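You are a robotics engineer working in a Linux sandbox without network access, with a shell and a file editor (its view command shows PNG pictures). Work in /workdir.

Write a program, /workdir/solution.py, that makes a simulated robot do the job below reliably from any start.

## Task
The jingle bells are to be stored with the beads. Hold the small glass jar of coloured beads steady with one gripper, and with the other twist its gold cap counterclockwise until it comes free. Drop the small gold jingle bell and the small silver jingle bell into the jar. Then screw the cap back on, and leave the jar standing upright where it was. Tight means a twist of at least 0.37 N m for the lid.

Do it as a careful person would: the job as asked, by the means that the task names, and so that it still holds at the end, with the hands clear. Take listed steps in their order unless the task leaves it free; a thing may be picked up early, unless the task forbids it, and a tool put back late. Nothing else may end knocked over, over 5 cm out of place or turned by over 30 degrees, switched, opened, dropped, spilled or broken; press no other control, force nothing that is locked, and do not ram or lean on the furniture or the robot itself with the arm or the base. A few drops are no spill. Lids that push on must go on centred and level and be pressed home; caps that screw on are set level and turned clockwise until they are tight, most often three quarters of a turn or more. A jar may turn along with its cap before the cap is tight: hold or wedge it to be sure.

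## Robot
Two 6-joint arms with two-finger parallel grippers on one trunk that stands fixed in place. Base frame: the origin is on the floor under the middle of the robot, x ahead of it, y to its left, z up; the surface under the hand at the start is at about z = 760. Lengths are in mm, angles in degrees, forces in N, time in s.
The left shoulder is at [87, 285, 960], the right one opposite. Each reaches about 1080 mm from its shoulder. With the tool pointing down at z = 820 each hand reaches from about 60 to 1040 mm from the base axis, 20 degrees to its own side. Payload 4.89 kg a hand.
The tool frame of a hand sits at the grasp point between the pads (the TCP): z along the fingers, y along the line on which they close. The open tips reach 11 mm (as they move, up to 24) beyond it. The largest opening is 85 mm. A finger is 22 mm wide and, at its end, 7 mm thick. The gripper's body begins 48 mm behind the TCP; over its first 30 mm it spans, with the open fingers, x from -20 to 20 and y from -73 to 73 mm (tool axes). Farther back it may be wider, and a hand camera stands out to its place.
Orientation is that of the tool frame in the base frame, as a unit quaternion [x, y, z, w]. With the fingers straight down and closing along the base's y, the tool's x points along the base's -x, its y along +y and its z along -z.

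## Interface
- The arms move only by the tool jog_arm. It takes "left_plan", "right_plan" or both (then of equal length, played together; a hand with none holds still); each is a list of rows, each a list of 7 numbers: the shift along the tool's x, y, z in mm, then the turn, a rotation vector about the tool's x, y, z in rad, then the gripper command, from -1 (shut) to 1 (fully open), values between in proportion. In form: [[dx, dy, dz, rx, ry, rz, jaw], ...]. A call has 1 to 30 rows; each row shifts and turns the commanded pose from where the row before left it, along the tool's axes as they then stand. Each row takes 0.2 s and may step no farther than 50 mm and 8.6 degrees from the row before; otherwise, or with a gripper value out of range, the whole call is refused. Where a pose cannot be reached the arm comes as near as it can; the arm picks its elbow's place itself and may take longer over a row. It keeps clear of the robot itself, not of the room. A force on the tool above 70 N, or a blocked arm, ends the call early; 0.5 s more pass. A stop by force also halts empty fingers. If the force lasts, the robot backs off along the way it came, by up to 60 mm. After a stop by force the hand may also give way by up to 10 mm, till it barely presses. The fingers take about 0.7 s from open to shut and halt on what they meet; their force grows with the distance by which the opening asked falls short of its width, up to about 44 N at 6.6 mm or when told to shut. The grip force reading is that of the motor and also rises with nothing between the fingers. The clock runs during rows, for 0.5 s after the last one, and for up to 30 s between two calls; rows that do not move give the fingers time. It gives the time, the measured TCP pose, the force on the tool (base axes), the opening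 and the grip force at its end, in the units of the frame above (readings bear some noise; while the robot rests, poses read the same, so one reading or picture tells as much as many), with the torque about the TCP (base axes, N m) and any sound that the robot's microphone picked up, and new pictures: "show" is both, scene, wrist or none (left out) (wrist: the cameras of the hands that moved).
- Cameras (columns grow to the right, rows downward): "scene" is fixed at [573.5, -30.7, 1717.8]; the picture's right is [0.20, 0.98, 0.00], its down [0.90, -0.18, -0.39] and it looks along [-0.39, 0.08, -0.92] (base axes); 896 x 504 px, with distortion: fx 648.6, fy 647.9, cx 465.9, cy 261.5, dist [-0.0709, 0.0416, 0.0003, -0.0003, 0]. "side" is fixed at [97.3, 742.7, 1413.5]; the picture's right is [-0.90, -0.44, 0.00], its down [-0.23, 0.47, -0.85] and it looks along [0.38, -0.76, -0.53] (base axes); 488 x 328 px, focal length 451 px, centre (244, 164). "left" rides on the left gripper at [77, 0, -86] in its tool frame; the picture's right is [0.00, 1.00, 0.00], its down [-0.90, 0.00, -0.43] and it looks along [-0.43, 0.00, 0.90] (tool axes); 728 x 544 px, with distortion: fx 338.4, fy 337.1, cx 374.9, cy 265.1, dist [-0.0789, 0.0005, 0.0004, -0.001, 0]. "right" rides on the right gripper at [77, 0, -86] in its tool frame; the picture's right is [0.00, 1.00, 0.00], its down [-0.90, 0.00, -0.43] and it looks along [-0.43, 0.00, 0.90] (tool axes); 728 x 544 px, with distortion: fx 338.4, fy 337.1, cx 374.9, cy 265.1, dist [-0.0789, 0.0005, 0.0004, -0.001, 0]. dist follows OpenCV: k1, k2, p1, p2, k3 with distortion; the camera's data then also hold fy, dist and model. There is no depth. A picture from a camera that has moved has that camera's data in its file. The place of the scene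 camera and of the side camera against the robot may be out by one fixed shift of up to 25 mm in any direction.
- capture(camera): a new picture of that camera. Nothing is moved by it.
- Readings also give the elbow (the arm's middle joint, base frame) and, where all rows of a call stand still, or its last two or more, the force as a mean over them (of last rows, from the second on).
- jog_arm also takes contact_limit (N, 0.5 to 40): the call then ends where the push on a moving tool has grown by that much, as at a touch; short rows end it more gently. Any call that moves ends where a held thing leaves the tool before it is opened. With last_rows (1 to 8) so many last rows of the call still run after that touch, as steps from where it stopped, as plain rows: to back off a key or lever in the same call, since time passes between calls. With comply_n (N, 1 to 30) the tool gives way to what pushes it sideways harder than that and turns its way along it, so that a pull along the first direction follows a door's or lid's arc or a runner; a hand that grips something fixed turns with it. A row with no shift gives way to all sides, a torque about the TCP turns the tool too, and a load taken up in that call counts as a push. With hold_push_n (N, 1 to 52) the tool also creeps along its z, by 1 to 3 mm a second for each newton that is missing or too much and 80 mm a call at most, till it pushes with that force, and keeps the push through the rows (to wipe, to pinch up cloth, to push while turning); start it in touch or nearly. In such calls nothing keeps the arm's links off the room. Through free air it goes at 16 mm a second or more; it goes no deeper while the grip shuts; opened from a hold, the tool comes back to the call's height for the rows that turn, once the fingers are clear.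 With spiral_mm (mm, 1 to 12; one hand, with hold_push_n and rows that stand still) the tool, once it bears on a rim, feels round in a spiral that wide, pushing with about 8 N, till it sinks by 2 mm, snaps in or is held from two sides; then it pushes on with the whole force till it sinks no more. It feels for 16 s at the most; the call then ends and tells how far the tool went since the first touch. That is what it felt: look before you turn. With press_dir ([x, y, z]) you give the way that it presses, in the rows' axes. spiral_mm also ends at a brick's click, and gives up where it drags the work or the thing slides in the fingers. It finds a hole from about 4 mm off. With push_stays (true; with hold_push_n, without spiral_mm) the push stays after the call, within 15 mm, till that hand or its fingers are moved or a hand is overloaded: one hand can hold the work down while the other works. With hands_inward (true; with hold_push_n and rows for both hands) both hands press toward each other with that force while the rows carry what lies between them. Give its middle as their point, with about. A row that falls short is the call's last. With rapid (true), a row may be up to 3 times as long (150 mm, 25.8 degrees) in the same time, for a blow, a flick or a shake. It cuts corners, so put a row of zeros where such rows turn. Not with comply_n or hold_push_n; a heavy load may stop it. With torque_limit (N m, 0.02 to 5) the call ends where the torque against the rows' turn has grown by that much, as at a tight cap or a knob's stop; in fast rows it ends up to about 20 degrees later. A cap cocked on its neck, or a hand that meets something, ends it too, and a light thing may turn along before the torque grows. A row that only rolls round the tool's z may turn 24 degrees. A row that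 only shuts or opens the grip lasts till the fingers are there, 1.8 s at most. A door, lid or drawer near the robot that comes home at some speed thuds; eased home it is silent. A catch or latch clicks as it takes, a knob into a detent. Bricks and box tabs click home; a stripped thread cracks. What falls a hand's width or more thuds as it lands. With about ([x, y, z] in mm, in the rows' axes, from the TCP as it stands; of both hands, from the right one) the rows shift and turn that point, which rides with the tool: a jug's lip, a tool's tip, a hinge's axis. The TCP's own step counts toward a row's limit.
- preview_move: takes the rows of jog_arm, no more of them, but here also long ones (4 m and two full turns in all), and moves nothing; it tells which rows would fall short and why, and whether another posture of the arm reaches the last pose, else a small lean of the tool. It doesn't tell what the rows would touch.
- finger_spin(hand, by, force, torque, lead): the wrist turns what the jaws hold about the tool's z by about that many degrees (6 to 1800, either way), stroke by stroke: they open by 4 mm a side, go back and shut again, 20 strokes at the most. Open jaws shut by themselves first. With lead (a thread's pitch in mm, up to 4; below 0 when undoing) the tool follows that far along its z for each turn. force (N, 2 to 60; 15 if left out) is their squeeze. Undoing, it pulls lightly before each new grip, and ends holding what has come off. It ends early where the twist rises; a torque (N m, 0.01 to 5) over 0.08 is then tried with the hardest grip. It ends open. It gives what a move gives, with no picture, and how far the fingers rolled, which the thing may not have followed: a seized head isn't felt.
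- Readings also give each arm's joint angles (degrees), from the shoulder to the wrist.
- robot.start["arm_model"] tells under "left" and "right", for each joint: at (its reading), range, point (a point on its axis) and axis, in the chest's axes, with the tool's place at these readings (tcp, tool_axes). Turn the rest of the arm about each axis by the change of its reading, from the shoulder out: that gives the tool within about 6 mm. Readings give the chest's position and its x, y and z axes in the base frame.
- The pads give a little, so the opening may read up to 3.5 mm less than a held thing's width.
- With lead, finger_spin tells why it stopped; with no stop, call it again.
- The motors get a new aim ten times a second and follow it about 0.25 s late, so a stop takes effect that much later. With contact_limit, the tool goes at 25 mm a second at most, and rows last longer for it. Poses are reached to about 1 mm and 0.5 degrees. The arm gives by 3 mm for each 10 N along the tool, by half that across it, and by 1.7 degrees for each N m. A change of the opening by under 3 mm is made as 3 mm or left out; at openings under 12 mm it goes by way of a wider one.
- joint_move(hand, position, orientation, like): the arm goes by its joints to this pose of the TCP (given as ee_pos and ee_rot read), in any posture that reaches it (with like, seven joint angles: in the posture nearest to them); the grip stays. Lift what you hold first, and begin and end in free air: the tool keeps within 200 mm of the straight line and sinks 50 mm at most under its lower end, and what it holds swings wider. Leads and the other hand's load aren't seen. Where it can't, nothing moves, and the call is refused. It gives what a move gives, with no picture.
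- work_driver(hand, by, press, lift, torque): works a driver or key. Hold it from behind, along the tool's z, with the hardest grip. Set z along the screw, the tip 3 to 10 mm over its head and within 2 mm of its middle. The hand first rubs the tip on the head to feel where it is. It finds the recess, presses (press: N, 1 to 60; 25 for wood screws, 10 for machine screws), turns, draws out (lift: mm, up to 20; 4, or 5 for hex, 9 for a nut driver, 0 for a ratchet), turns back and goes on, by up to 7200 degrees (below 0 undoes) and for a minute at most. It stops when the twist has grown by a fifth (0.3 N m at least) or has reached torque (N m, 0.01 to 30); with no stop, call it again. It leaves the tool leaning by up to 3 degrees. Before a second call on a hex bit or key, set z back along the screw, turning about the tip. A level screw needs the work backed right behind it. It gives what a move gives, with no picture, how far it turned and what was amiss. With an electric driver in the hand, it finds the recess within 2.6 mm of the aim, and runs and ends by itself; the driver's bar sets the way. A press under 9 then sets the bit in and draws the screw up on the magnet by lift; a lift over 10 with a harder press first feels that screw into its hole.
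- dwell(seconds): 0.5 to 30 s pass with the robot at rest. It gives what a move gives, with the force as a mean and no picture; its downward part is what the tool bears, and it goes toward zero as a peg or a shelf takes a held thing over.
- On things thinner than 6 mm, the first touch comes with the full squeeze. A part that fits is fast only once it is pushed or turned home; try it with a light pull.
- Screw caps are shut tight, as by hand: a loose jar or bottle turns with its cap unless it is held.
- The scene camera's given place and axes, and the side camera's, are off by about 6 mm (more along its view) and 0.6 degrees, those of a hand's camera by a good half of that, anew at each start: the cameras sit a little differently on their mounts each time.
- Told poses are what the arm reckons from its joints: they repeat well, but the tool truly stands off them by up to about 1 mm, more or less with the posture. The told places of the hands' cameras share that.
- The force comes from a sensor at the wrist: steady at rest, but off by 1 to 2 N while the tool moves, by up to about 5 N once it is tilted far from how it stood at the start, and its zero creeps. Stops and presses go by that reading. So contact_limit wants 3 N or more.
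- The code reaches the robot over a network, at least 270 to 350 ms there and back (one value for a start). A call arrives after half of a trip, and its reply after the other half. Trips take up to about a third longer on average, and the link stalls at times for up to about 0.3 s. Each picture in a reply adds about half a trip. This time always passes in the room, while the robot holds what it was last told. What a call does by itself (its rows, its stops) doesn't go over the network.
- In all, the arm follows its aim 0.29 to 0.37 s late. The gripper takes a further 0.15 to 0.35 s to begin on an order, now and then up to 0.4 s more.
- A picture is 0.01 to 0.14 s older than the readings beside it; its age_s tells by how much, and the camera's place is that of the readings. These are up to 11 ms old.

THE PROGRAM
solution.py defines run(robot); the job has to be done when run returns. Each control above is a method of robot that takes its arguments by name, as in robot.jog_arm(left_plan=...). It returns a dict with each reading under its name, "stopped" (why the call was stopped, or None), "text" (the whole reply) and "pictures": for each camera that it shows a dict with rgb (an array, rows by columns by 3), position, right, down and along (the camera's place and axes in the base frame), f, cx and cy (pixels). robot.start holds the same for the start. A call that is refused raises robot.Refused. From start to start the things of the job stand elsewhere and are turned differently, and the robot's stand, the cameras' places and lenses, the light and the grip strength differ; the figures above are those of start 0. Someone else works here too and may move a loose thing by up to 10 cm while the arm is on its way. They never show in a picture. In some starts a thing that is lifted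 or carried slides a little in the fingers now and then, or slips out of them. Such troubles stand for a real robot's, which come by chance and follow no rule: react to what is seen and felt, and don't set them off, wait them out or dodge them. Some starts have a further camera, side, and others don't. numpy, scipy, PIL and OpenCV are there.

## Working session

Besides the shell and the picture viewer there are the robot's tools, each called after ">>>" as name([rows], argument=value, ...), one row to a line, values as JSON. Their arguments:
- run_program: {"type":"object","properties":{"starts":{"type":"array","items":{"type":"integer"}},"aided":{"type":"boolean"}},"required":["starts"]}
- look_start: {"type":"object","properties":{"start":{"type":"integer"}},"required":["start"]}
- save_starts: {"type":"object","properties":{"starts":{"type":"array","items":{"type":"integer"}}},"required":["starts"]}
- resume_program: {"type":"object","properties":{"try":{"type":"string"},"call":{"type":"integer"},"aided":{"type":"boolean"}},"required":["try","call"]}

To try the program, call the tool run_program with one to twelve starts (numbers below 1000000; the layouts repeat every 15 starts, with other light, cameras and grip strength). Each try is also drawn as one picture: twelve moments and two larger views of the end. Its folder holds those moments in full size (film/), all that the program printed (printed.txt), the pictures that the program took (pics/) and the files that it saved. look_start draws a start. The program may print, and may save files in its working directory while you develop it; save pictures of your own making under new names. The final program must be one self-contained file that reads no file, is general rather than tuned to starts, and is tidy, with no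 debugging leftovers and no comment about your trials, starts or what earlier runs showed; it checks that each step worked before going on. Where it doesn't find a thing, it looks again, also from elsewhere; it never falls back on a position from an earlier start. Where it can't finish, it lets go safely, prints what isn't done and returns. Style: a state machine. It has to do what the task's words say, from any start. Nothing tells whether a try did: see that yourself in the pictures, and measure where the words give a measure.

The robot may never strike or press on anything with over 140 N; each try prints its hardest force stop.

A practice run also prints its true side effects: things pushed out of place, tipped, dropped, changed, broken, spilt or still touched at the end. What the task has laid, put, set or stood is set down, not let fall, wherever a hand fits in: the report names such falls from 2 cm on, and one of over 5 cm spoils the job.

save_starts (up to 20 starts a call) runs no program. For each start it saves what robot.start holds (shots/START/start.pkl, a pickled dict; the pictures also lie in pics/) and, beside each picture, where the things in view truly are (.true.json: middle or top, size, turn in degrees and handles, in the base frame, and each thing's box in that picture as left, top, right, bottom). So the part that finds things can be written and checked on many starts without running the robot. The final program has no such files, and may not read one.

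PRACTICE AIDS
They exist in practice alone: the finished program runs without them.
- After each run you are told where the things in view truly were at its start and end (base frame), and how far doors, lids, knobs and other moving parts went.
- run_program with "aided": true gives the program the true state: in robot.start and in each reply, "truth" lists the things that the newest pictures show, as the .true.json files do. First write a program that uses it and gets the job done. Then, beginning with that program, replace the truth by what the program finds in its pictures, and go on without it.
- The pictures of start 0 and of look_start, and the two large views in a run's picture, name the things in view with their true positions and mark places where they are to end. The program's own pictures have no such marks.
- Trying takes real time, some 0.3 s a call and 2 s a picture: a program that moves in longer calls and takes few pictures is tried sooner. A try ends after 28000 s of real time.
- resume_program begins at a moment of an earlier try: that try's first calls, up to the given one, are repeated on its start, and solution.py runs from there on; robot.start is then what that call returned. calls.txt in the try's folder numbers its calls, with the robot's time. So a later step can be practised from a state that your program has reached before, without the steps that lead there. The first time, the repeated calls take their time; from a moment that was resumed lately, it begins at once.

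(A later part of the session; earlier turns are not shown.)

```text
    r = getattr(s.r, name)(**k); s.n += 1
Refused: row 1 steps farther than a row can; nothing moved

start 10: the program ran to its end; ended at 249 s after 131 calls; force stops 0; side effects: none; picture: runs/008_start10/film.png
truly, at the start (base frame, mm): bead jar middle [468.0, 157.0, 804.0], turned -90.0 degrees; jingle bell middle [326.0, -118.0, 770.0], turned -147.0 degrees; jingle bell middle [325.0, -5.0, 770.0], turned 143.0 degrees; lid middle [468.0, 157.0, 844.0], turned -91.0 degrees; bead bowl middle [497.0, 0.0, 783.0], turned 90.0 degrees; pipe cleaner middle [653.0, 278.0, 763.0]; pipe cleaner middle [682.0, 277.0, 763.0]; ornament stand middle [622.0, -180.0, 864.0], turned 90.0 degrees; coiling dowel middle [735.0, 230.0, 765.0], turned 94.0 degrees
truly, at the end (base frame, mm): bead jar middle [469.0, 157.0, 804.0], turned -90.0 degrees; jingle bell middle [457.0, 155.0, 790.0], turned -132.0 degrees; jingle bell middle [481.0, 150.0, 794.0], turned -125.0 degrees; lid middle [469.0, 157.0, 844.0], turned -2.0 degrees; sponge middle [600.0, -450.0, 776.0]; star ornament middle [586.0, -345.0, 762.0], turned 110.0 degrees; pipe cleaner middle [653.0, 278.0, 763.0]; ornament stand middle [622.0, -180.0, 864.0], turned 90.0 degrees; pipe cleaner middle [682.0, 277.0, 763.0]
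truly, parts that move: brown first winding arch turns from 0 (shut) to 120 (open) degrees: 0 at the start, 0 to 0 on the way, 0 at the end
 [-0.1, -0.8, 4.9] Tz 0.04 gap 50.6 52.5 
 #105 192s r n1 [467.9, 157.1, 863.1] yaw 187.5 F [-0.2, -0.3, 0.3] Tz -0.01 gap 62.4 0.1 
 #106 195s r n7 [468.2, 156.9, 860.7] yaw 277.3 F [-0.4, -0.6, -0.1] Tz -0.01 gap 62.4 0.0 
 #107 197s r n1 [468.2, 157.1, 860.8] yaw 277.3 F [-0.1, -0.7, 0.2] Tz -0.01 gap 49.9 52.2 
 #108 202s r n18 [468.2, 157.5, 860.1] yaw 187.6 F [-0.2, 0.7, 2.5] Tz 0.02 gap 49.9 52.1 
 #109 204s r n1 [468.3, 157.3, 858.0] yaw 187.6 F [-0.3, -0.4, -0.1] Tz -0.01 gap 62.1 0.0 
 #110 206s r n6 [468.0, 156.4, 859.2] yaw 277.3 F [-0.1, -0.4, -0.1] Tz -0.02 gap 62.1 0.0 
 #111 208s r n1 [468.1, 156.4, 859.4] yaw 277.2 F [0.0, -0.4, 0.0] Tz -0.01 gap 50.6 51.7 
 #112 212s r n18 [467.7, 156.6, 858.7] yaw 202.6 F [0.4, -0.1, 0.7] Tz -0.44 gap 50.6 51.2 stopped in row 17 (right hand): the torque grew by the amount asked; the commanded pose is now the measured one
 #113 214s r n1 [467.7, 156.6, 858.7] yaw 204.0 F [0.0, -0.4, -0.1] Tz -0.02 gap 62.4 0.1 
 #114 216s r n5 [467.4, 156.7, 859.7] yaw 277.2 F [-0.1, -0.6, 0.2] Tz -0.02 gap 62.4 0.0 
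 #115 218s r n1 [467.9, 156.8, 860.1] yaw 277.1 F [0.9, -0.7, 0.0] Tz -0.02 gap 50.6 51.9 
 #116 220s r n3 [467.9, 156.8, 860.0] yaw 275.3 F [0.2, -0.5, -0.3] Tz 0.41 gap 50.6 52.2 
 #117 222s r n3 [467.9, 156.8, 860.0] yaw 271.9 F [0.4, -0.7, -0.1] Tz 0.5 gap 50.6 52.1 
 #118 223s r n3 [467.9, 156.8, 860.0] yaw 269.5 F [0.3, -0.7, -0.1] Tz 0.57 gap 50.6 51.9 
 #119 225s r n3 [467.9, 156.9, 859.9] yaw 266.4 F [0.2, -0.7, -0.3] Tz 0.63 gap 50.6 52.4 
 #120 227s r n3 [467.9, 156.9, 859.9] yaw 263.5 F [0.2, -1.0, 0.0] Tz 0.67 gap 50.6 52.2 
 #121 228s r n3 [467.9, 157.0, 859.9] yaw 260.7 F [0.4, -1.0, -0.3] Tz 0.68 gap 50.6 51.6 
 #122 230s r n3 [467.9, 157.0, 859.9] yaw 258.4 F [-0.3, -1.5, 0.3] Tz 1.13 gap 50.6 51.9 
 #123 231s r n1 [467.8, 157.0, 859.9] yaw 256.4 F [-0.1, -0.5, -0.3] Tz -0.01 gap 65.9 0.1 
 #124 233s r n2 [468.0, 156.9, 910.8] yaw 256.4 F [0.0, -0.4, -0.1] Tz -0.02 gap 65.9 0.0 
== closed
travel right [ 400. -400. 1080.  180.   90.] z 1080.0 room 26.2 need 15
 #127 240s r n23 [397.0, -399.6, 1078.2] yaw 179.8 F [-0.2, -0.3, 0.1] Tz -0.01 gap 65.9 0.1 
 #128 242s l n1 [471.1, 159.9, 799.6] yaw 232.0 F [0.5, 0.9, 1.7] Tz -0.03 gap 84.8 0.0 
 #129 244s l n6 [534.2, 241.4, 837.4] yaw 232.1 F [0.5, 0.3, 1.8] Tz -0.09 gap 84.8 0.0 
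== end
travel left [ 400.  400. 1080.  180.   90.] z 1080.0 room 75.3 need 15
 #131 249s l n20 [401.8, 399.2, 1080.9] yaw 179.5 F [0.6, -0.3, 0.0] Tz 0.01 gap 84.8 0.1

start 11: the program crashed; ended at 180 s after 96 calls; force stops 0; side effects: bead jar is still touched; picture: runs/008_start11/film.png
truly, at the start (base frame, mm): bead jar middle [418.0, 203.0, 804.0], turned 165.0 degrees; jingle bell middle [291.0, 136.0, 770.0], turned -6.0 degrees; jingle bell middle [318.0, 49.0, 770.0], turned -73.0 degrees; bead bowl middle [667.0, 0.0, 783.0], turned 90.0 degrees; lid middle [418.0, 203.0, 844.0], turned 165.0 degrees; ornament stand middle [572.0, -180.0, 864.0], turned 90.0 degrees; mini pom-pom middle [758.0, 15.0, 771.0], turned 105.0 degrees; yarn ball middle [629.0, 679.0, 806.0], turned 110.0 degrees; mini pom-pom middle [766.0, 30.0, 771.0], turned 126.0 degrees; mini pom-pom middle [776.0, 11.0, 771.0], turned 110.0 degrees; mini pom-pom middle [777.0, 44.0, 771.0], turned 152.0 degrees; mini pom-pom middle [783.0, 28.0, 771.0], turned 94.0 degrees; mini pom-pom middle [796.0, 16.0, 771.0], turned 133.0 degrees; pom-pom tray middle [790.0, 5.0, 771.0], turned 90.0 degrees; mini pom-pom middle [795.0, 41.0, 771.0], turned 148.0 degrees; mini pom-pom middle [797.0, -12.0, 771.0], turned 127.0 degrees
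truly, at the end (base frame, mm): bead jar middle [421.0, 205.0, 827.0], turned 157.0 degrees; jingle bell middle [441.0, 199.0, 882.0], turned -98.0 degrees; jingle bell middle [420.0, 204.0, 885.0], turned -105.0 degrees; lid middle [421.0, 205.0, 867.0], turned 173.0 degrees; pipe cleaner middle [603.0, 278.0, 763.0]; pipe cleaner middle [632.0, 277.0, 763.0]; coiling dowel middle [685.0, 230.0, 765.0], turned 94.0 degrees; bead bowl middle [667.0, 0.0, 783.0], turned 90.0 degrees; wooden base middle [770.0, 190.0, 765.0], turned 90.0 degrees; mini pom-pom middle [766.0, 30.0, 771.0], turned 126.0 degrees; mini pom-pom middle [758.0, 15.0, 771.0], turned 105.0 degrees; mini pom-pom middle [777.0, 44.0, 771.0], turned 152.0 degrees; mini pom-pom middle [783.0, 28.0, 771.0], turned 94.0 degrees; mini pom-pom middle [776.0, 11.0, 771.0], turned 110.0 degrees; mini pom-pom middle [795.0, 41.0, 771.0], turned 148.0 degrees; ornament stand middle [572.0, -180.0, 864.0], turned 90.0 degrees
 touch: [-0.4, 1.4, -0.9]
   MOVED bead jar 0 [421.0, 205.0, 831.0] -> [421.0, 206.0, 827.0] tilt 1
   MOVED jingle bell 0 [402.0, 214.0, 888.0] -> [402.0, 216.0, 884.0] tilt 80
   MOVED jingle bell 1 [422.0, 206.0, 891.0] -> [422.0, 208.0, 887.0] tilt 1
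   MOVED lid 0 [421.0, 205.0, 873.0] -> [421.0, 207.0, 869.0] tilt 1
== screw
 #90 166s r n18 [420.1, 206.2, 874.4] yaw 187.5 F [1.8, -1.8, 3.4] Tz -0.02 gap 50.3 47.0 
   MOVED jingle bell 0 [402.0, 216.0, 884.0] -> [430.0, 225.0, 883.0] tilt 81
   MOVED jingle bell 1 [422.0, 208.0, 887.0] -> [423.0, 205.0, 886.0] tilt 1
   MOVED lid 0 [421.0, 207.0, 869.0] -> [422.0, 206.0, 868.0] tilt 1
 #91 168s r n1 [418.9, 206.6, 873.4] yaw 187.5 F [0.6, -0.6, -0.2] Tz 0.0 gap 62.1 0.0 
 #92 170s r n7 [420.6, 205.3, 873.8] yaw 277.4 F [0.4, -0.7, -0.2] Tz 0.01 gap 62.1 0.1 
 #93 173s r n1 [420.7, 205.4, 874.4] yaw 277.4 F [2.5, -0.1, 0.1] Tz 0.0 gap 50.3 50.0 
 #94 177s r n18 [419.9, 205.0, 872.8] yaw 193.6 F [3.5, 1.3, -0.5] Tz -0.42 gap 50.3 50.1 stopped in row 18 (right hand): the torque grew by the amount asked; the commanded pose is now the measured one
   MOVED jingle bell 0 [429.0, 226.0, 884.0] -> [441.0, 199.0, 882.0] tilt 80
   MOVED jingle bell 1 [422.0, 206.0, 887.0] -> [420.0, 204.0, 885.0] tilt 1
   MOVED lid 0 [421.0, 207.0, 869.0] -> [421.0, 205.0, 867.0] tilt 1
 #95 179s r n1 [419.8, 205.0, 872.3] yaw 193.6 F [-0.1, -0.3, -0.3] Tz -0.01 gap 62.1 0.1 
Traceback (most recent call last):
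  File "solution.py", line 484, in run
    W.move(make_pose(xy, CAP_TOP + CAP_GRIP, az + STROKE), turn=15); W.grip(SHUT)
    ~~~~~~^^^^^^^^^^^^^^^^^^^^^^^^^^^^^^^^^^^^^^^^^^^^^^^^^^^^^^^^^
  File "solution.py", line 235, in move
    return self.link.jog({self: rows}, **options)
           ~~~~~~~~~~~~~^^^^^^^^^^^^^^^^^^^^^^^^^
  File "solution.py", line 169, in jog
    self.reading = self.robot.jog_arm(**chunk, **options)
                   ~~~~~~~~~~~~~~~~~~^^^^^^^^^^^^^^^^^^^^
  File "solution.py", line 531, in call
    r = getattr(s.r, name)(**k); s.n += 1
Refused: row 1 steps farther than a row can; nothing moved

start 12: the program ran to its end; ended at 253 s after 133 calls; force stops 0; side effects: none; picture: runs/008_start12/film.png
truly, at the start (base frame, mm): bead jar middle [228.0, -148.0, 804.0], turned -69.0 degrees; jingle bell middle [251.0, 31.0, 770.0], turned 164.0 degrees; jingle bell middle [214.0, -3.0, 770.0], turned 93.0 degrees; sponge middle [550.0, -500.0, 776.0]; rubber stamp middle [720.0, -380.0, 799.0], turned 158.0 degrees; star ornament middle [536.0, -395.0, 762.0], turned 110.0 degrees; ink pad middle [720.0, -500.0, 768.0], turned 90.0 degrees; bead bowl middle [598.0, -50.0, 783.0], turned 90.0 degrees; ornament stand middle [572.0, -230.0, 864.0], turned 90.0 degrees; gift box lid middle [720.0, -230.0, 769.0], turned 93.0 degrees; lid middle [228.0, -148.0, 844.0], turned -69.0 degrees; ruled index card middle [890.0, -450.0, 761.0], turned 79.0 degrees; pipe cleaner middle [603.0, 228.0, 763.0]; gift box middle [840.0, -230.0, 795.0], turned 90.0 degrees
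truly, at the end (base frame, mm): bead jar middle [228.0, -148.0, 804.0], turned -69.0 degrees; jingle bell middle [217.0, -157.0, 792.0], turned -167.0 degrees; jingle bell middle [224.0, -139.0, 798.0], turned 170.0 degrees; star ornament middle [536.0, -395.0, 762.0], turned 110.0 degrees; sponge middle [550.0, -500.0, 776.0]; lid middle [228.0, -148.0, 844.0], turned 24.0 degrees; ornament stand middle [572.0, -230.0, 864.0], turned 90.0 degrees; pipe cleaner middle [603.0, 228.0, 763.0]; pipe cleaner middle [632.0, 227.0, 763.0]; rubber stamp middle [720.0, -380.0, 799.0], turned 158.0 degrees
; the commanded pose now lies on the row's line, as far along as 
   MOVED lid 0 [228.0, -148.0, 858.0] -> [228.0, -149.0, 847.0] tilt 0
== screw
 #108 199s r n18 [227.4, -148.6, 862.2] yaw 172.4 F [-1.0, -0.3, 3.6] Tz 0.06 gap 50.0 44.9 
 #109 201s r n1 [227.5, -148.8, 861.2] yaw 172.4 F [-0.3, -0.3, 0.4] Tz 0.0 gap 61.9 0.1 
 #110 203s r n7 [227.3, -148.4, 862.3] yaw 262.5 F [0.0, -0.2, 0.3] Tz 0.0 gap 61.9 0.0 
 #111 206s r n1 [227.2, -148.4, 862.4] yaw 262.3 F [0.4, 0.1, 0.2] Tz 0.0 gap 50.7 44.6 
 #112 210s r n18 [227.3, -148.4, 861.2] yaw 172.5 F [2.0, -1.0, 3.6] Tz 0.05 gap 50.7 44.6 
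 #113 212s r n1 [227.6, -148.2, 860.0] yaw 172.5 F [0.0, 0.1, 0.3] Tz 0.0 gap 62.3 0.1 
 #114 214s r n6 [227.0, -149.3, 860.9] yaw 262.3 F [-0.3, 0.1, 0.1] Tz -0.01 gap 62.3 0.1 
 #115 216s r n1 [227.1, -149.3, 861.1] yaw 262.1 F [-0.2, -0.1, 0.1] Tz 0.0 gap 50.0 44.3 
 #116 221s r n18 [227.0, -149.0, 860.4] yaw 187.5 F [0.7, 0.8, 0.1] Tz -0.42 gap 50.0 44.6 stopped in row 17 (right hand): the torque grew by the amount asked; the commanded pose is now the measured one
 #117 222s r n1 [227.0, -149.0, 860.4] yaw 188.3 F [0.4, 0.0, 0.1] Tz 0.0 gap 61.9 0.0 
 #118 224s r n5 [226.8, -148.7, 859.2] yaw 262.7 F [-0.1, 0.2, 0.1] Tz 0.01 gap 61.9 0.1 
 #119 226s r n1 [227.7, -148.8, 860.5] yaw 262.6 F [-0.1, -0.5, 3.3] Tz 0.0 gap 50.4 43.9 
 #120 228s r n3 [227.6, -148.7, 860.5] yaw 260.2 F [-0.1, -0.5, 3.3] Tz 0.44 gap 50.4 44.2 
 #121 230s r n3 [227.5, -148.7, 860.5] yaw 257.5 F [-0.9, -0.6, 3.6] Tz 0.49 gap 50.4 44.1 
 #122 231s r n3 [227.4, -148.7, 860.4] yaw 254.7 F [-0.7, -0.4, 3.5] Tz 0.59 gap 50.4 44.4 
 #123 233s r n3 [227.3, -148.8, 860.4] yaw 251.8 F [-0.3, -1.0, 0.0] Tz 0.66 gap 50.4 44.6 
 #124 234s r n3 [227.2, -148.8, 860.4] yaw 248.9 F [0.3, -0.7, 0.3] Tz 0.7 gap 50.4 44.2 
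 #125 236s r n1 [227.3, -148.8, 860.4] yaw 247.6 F [0.0, 0.2, 0.6] Tz 0.0 gap 66.3 0.1 
 #126 238s r n2 [226.7, -148.9, 910.9] yaw 247.7 F [0.0, 0.3, -0.1] Tz -0.01 gap 66.3 0.1 
== closed
travel right [ 400. -400. 1080.  180.   90.] z 1080.0 room 23.0 need 15
 #129 243s r n15 [399.8, -400.7, 1079.0] yaw 180.1 F [-0.1, 0.5, 0.0] Tz -0.01 gap 66.3 0.1 
 #130 244s l n1 [231.1, -146.0, 799.4] yaw 216.8 F [-1.1, 0.0, 1.0] Tz 0.18 gap 84.7 0.1 
 #131 247s l n6 [314.2, -83.6, 837.3] yaw 216.9 F [-0.8, 0.0, 1.0] Tz 0.14 gap 84.7 0.1 
== end
travel left [ 400.  400. 1080.  180.   90.] z 1080.0 room 76.1 need 15
 #133 253s l n23 [404.7, 397.5, 1081.6] yaw 179.5 F [0.0, 0.2, 0.0] Tz 0.01 gap 84.7 0.0
```

```bash
cd /workdir; ls; ls runs src; wc -l src/*
```

```text
cam.py
kin.py
mont.py
pics
runs
shots
solution.py
src
start0
tmp
xlib.py
runs:
002_start0
003_start0
004_start0
005_start0
006_start0
007_start0
008_start1
008_start10
008_start11
008_start12
008_start2
008_start3
008_start4
008_start5
008_start6
008_start7
008_start8
008_start9

src:
10_head.py
20_robot.py
30_view.py
50_job_aided.py
90_spy.py
   36 src/10_head.py
  246 src/20_robot.py
   14 src/30_view.py
  197 src/50_job_aided.py
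   48 src/90_spy.py
  541 total
```

```bash
cd /workdir; cat src/10_head.py src/20_robot.py
```

```text
"""Store two jingle bells in a screw-capped jar of beads.

One hand holds the jar from the side. The other unscrews the cap, lays it on the table,
drops the bells in and screws the cap back on. Everything is found with the hand cameras.

Lengths are in mm, angles in degrees, forces in N and torques in N m. A hand's pose is
(x, y, z, yaw, tilt): the fingers point `tilt` below the horizontal toward the bearing `yaw`
and close along a level line; at a tilt of 90 they point down, the camera on the `yaw` side.
"""
import cv2
import numpy as np
from scipy.spatial.distance import cdist
from scipy.spatial.transform import Rotation

# The things of the job.
TABLE = 760.0
JAR_RADIUS = 30.0
RIM = TABLE + 88.0
RING_RADIUS, RING_HEIGHT = 24.5, TABLE + 73.0       # the gold ring at the foot of the neck
CAP_RADIUS, CAP_HEIGHT = 25.5, 15.0
CAP_TOP = TABLE + 91.0                              # screwed down
THREAD_PITCH = 4.0
BELL_RADIUS = 8.0
BELL_HEIGHT = TABLE + BELL_RADIUS

# How they are handled.
OPEN, SHUT = 85.0, 0.0
HOLD_TILT, HOLD_HEIGHT, HOLD_SETBACK = 20.0, TABLE + 38.0, 4.0
STROKE = 45.0               # either side of the hold's bearing, clear of the holding hand's camera
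CAP_GAP, BELL_GAP = 66.0, 36.0
CAP_GRIP = 9.0              # TCP above the cap's top
BELL_GRIP = 18.5            # TCP above the bell's middle
LOOK = 60.0                 # TCP above a thing while it is measured
HIGH = TABLE + 320.0
TIGHT, FIRM = 0.37, 0.68    # the twist asked for, and the one aimed at
ARM_MARGIN = 10.0           # extra room kept between the two arms


# ---------------------------------------------------------------- geometry of the robot

def make_pose(xy, z, yaw, tilt=90.0):
    return np.array([xy[0], xy[1], z, yaw, tilt], float)


def tool_axes(pose):
    """The tool's x, y and z axes as columns."""
    yaw, tilt = np.radians(pose[3:])
    ahead = np.array([np.cos(yaw), np.sin(yaw), 0.0])
    up = np.array([0.0, 0.0, 1.0])
    x = np.sin(tilt) * ahead + np.cos(tilt) * up
    y = np.array([np.sin(yaw), -np.cos(yaw), 0.0])
    return np.column_stack([x, y, np.cos(tilt) * ahead - np.sin(tilt) * up])


def backed(pose, distance):
    """The pose drawn back along the fingers."""
    return pose - np.r_[tool_axes(pose)[:, 2] * distance, 0.0, 0.0]


def at_height(pose, z):
    return make_pose(pose, z, *pose[3:])


def steps_between(start, goal, step, turn):
    """Evenly spaced poses after start, up to goal."""
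    count = np.ceil(max(1.0, np.linalg.norm((goal - start)[:3]) / step,
                        np.linalg.norm((goal - start)[3:]) / turn))
    return list(np.linspace(start, goal, int(count) + 1)[1:])


def ball_row(a, b, radius):
    """Balls (x, y, z, radius) that fill a rod from a to b."""
    count = int(np.linalg.norm(np.subtract(b, a)) / (0.8 * radius)) + 2
    return np.column_stack([np.linspace(a, b, count), np.full(count, radius)])


def hand_balls(gap):
    """The gripper with its camera as balls in the tool frame."""
    half = gap / 2
    tip = np.interp(gap, [16, 35, 51, 68, 85], [24, 23, 20.5, 16.7, 11])
    parts = [[[81, 0, -102, 19], [52, 0, -119, 12], [0, 0, -136, 40]],
             ball_row((-44, -8, -96), (-44, 8, -96), 14), ball_row((-44, -8, -115), (-44, 8, -115), 14),
             ball_row((0, -12, -68), (0, 12, -68), 21), ball_row((0, -25, -92), (0, 25, -92), 21)]
    for side in (-1, 1):
        for x in (-5, 5):
            parts.append(ball_row((x, side * (half + 6), tip - 7), (x, side * (half + 6), tip - 35), 8))
        parts.append(ball_row((0, side * (half + 4), tip - 52), (0, side * (half + 20), tip - 54), 15))
        parts.append(ball_row((0, side * (half + 20), tip - 54), (0, side * 59, -80), 14))
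    return np.vstack(parts)


def room_between(balls, others):
    """Least distance between two sets of balls."""
    return float((cdist(balls[:, :3], others[:, :3]) - balls[:, 3:] - others[:, 3]).min())


def room_around(balls, posts):
    """Least distance from balls to upright posts (x, y, top, radius) on the table."""
    if len(posts) == 0:
        return np.inf
    beside = np.maximum(cdist(balls[:, :2], posts[:, :2]) - posts[:, 3], 0)
    above = np.maximum(balls[:, 2:3] - posts[:, 2], 0)
    return float((np.hypot(beside, above) - balls[:, 3:]).min())


class Arm:
    """Kinematics of one arm, from the model that the robot gives."""
    JOINTS = [0, 1, 3, 4, 5, 6]

    def __init__(self, start, name):
        model, chest = start["arm_model"][name], np.array(start["chest position"])
        self.zero = np.array(model["at"])[self.JOINTS]
        self.points = np.array(model["point"])[self.JOINTS] + chest
        self.axes = np.array(model["axis"])[self.JOINTS]
        self.axes /= np.linalg.norm(self.axes, axis=1, keepdims=True)
        self.tcp, self.tool = np.array(model["tcp"]) + chest, np.array(model["tool_axes"]).T
        self.limits = np.array(model["range"])[self.JOINTS] + [8, -8]
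        self.limits[4] = [22, 158]      # away from the straight wrist
        self.limits[3, 1] = 190         # wrist joints above the hand

    def forward(self, joints):
        turns = Rotation.from_rotvec(self.axes * np.radians(joints - self.zero)[:, None]).as_matrix()
        turn, shift, points, axes = np.eye(3), np.zeros(3), [], []
        for point, axis, own in zip(self.points, self.axes, turns):
            points.append(turn @ point + shift)
            axes.append(turn @ axis)
            shift, turn = shift + turn @ (point - own @ point), turn @ own
        return turn @ self.tcp + shift, turn @ self.tool, np.array(points), np.array(axes)

    def solve(self, pose, joints):
        """Joint angles for a pose, in the posture of the given ones; None if out of reach."""
        joints, wanted = np.array(joints, float), tool_axes(pose)
        for _ in range(30):
            tcp, tool, points, axes = self.forward(joints)
            error = np.r_[(pose[:3] - tcp) / 300, cv2.Rodrigues(wanted @ tool.T)[0].ravel()]
            if np.linalg.norm(error) < 2e-3:
                inside = (self.limits[:, 0] < joints) & (joints < self.limits[:, 1])
                return joints if inside.all() else None
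            jacobian = np.vstack([np.cross(axes, tcp - points).T / 300, axes.T])
            change = np.linalg.solve(jacobian.T @ jacobian + 1e-4 * np.eye(6), jacobian.T @ error)
            joints += np.degrees(change * min(1.0, 0.5 / np.abs(change).max()))
        return None

    def balls(self, joints):
        """The links from the shoulder to the gripper as balls."""
        tcp, tool, (_, shoulder, elbow, wrist1, wrist2, _), axes = self.forward(joints)
        upper = elbow - axes[1] * ((elbow - shoulder) @ axes[1])
        middle = tcp - 242 * tool[:, 2]
        return np.vstack([ball_row(shoulder, upper, 58), ball_row(upper, elbow, 66),
                          ball_row(elbow, wrist1, 48), ball_row(wrist1, wrist2, 52),
                          ball_row(wrist2, middle, 52), ball_row(middle - 10 * tool[:, 2], middle, 50),
                          ball_row(middle, tcp - 160 * tool[:, 2], 42)])


# ---------------------------------------------------------------- moving the hands

class Link:
    """The robot together with its latest readings."""

    def __init__(self, robot):
        self.robot, self.reading = robot, robot.start

    def jog(self, plans, **options):
        """Play rows for one hand or both; returns why they were stopped, or None."""
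        length = max(len(rows) for rows in plans.values())
        plans = {hand: rows + [hand.still_row()] * (length - len(rows)) for hand, rows in plans.items()}
        for first in range(0, length, 30):
            chunk = {hand.name + "_plan": rows[first:first + 30] for hand, rows in plans.items()}
            self.reading = self.robot.jog_arm(**chunk, **options)
            if self.reading["stopped"]:
                break
        for hand in plans:
            if self.reading["stopped"] or "hold_push_n" in options or hand.lag() > 4:
                hand.take_measured_pose()
        return self.reading["stopped"]


class Hand:
    """One arm and its gripper; keeps track of the pose and the opening last commanded."""

    def __init__(self, link, name):
        self.link, self.name = link, name
        self.side = 1 if name == "left" else -1
        self.arm = Arm(link.reading, name)
        self.asked_gap = self.gap
        self.camera_offset = np.zeros(3)        # correction of the camera's place, tool frame
        self.pose = make_pose((0, 0), 0, 180)
        self.take_measured_pose()

    def read(self, what):
        return np.array(self.link.reading[f"{self.name}_{what}"], float)

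    @property
    def position(self):
        return self.read("ee_pos")

    @property
    def axes(self):
        return Rotation.from_quat(self.read("ee_rot")).as_matrix()

    @property
    def gap(self):
        return float(self.read("finger_gap"))

    @property
    def joints(self):
        return self.read("joint angles")[Arm.JOINTS]

    def lag(self):
        return np.linalg.norm(self.position - self.pose[:3])

    def take_measured_pose(self):
        axes = self.aim = self.axes
        yaw = np.degrees(np.arctan2(axes[0, 1], -axes[1, 1]))
        yaw += 360 * np.round((self.pose[3] - yaw) / 360)
        self.pose = np.r_[self.position, yaw, np.degrees(np.arctan2(-axes[2, 2], axes[2, 0]))]

    def still_row(self):
        return [0.0] * 6 + [float(np.clip(2 * self.asked_gap / OPEN - 1, -1, 1))]

    def rows_through(self, waypoints, step=35.0, turn=7.5):
        """Rows along straight lines through the waypoints, which become the commanded pose."""
        rows = []
        for waypoint in waypoints:
            for pose in steps_between(self.pose, waypoint, step, turn):
                axes = tool_axes(pose)
                shift = self.aim.T @ (pose - self.pose)[:3]
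                twist = Rotation.from_matrix(self.aim.T @ axes).as_rotvec()
                rows.append([*map(float, shift), *map(float, twist), self.still_row()[6]])
                self.pose, self.aim = pose, axes
        return rows

    def move(self, *waypoints, step=35.0, turn=7.5, rest=0, **options):
        rows = self.rows_through(waypoints, step, turn) + [self.still_row()] * rest
        return self.link.jog({self: rows}, **options)

    def settle(self, pose, within=0.4):
        """Creep until the measured place is the one asked."""
        for _ in range(4):
            miss = pose[:3] - self.position
            if np.linalg.norm(miss[:2]) < within and abs(miss[2]) < 2 * within:
                break
            self.pose = np.r_[self.position, self.pose[3:]]
            self.move(pose, step=5.0, rest=2)

    def grip(self, gap):
        self.asked_gap = gap
        self.link.jog({self: [self.still_row()]})
        return self.gap

    def look(self):
        picture = self.link.robot.capture(camera=self.name)["pictures"][self.name]
        return View(picture, self.axes @ self.camera_offset)

    def shape(self, pose=None, joints=None, gap=None):
        """(balls of the gripper, balls of the arm), as they are now or as they would be."""
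        pose = self.pose if pose is None else pose
        gripper = hand_balls(self.gap if gap is None else gap)
        gripper[:, :3] = gripper[:, :3] @ tool_axes(pose).T + pose[:3]
        return gripper, self.arm.balls(self.joints if joints is None else joints)

    def room(self, poses, posts, other=None, gap=None, joints=None):
        """Least clearance at the poses, taken in turn, from posts, the table and other balls."""
        least, joints = np.inf, self.joints if joints is None else joints
        for pose in poses:
            joints = self.arm.solve(pose, joints)
            if joints is None:
                return -np.inf
            gripper, arm = self.shape(pose, joints, gap)
            balls = np.vstack([gripper, arm])
            least = min(least, room_around(balls, posts), (arm[:, 2] - arm[:, 3]).min() - TABLE)
            if other is not None:
                least = min(least, room_between(balls, other) - ARM_MARGIN)
        return least

    def seed(self, pose):
        """Joint angles near those for a pose, with the elbow up and the wrist unwound."""
        reach = pose[:2] - self.arm.points[0, :2]
        swing = -self.side * np.degrees(np.arctan2(reach[1], reach[0])) - 15
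        down = self.arm.solve(at_height(make_pose(pose, 0, pose[3]), HIGH),
                              [swing, 0, 110, 110, 90, swing + self.side * (pose[3] - 180)])
        return self.joints if down is None else down
```

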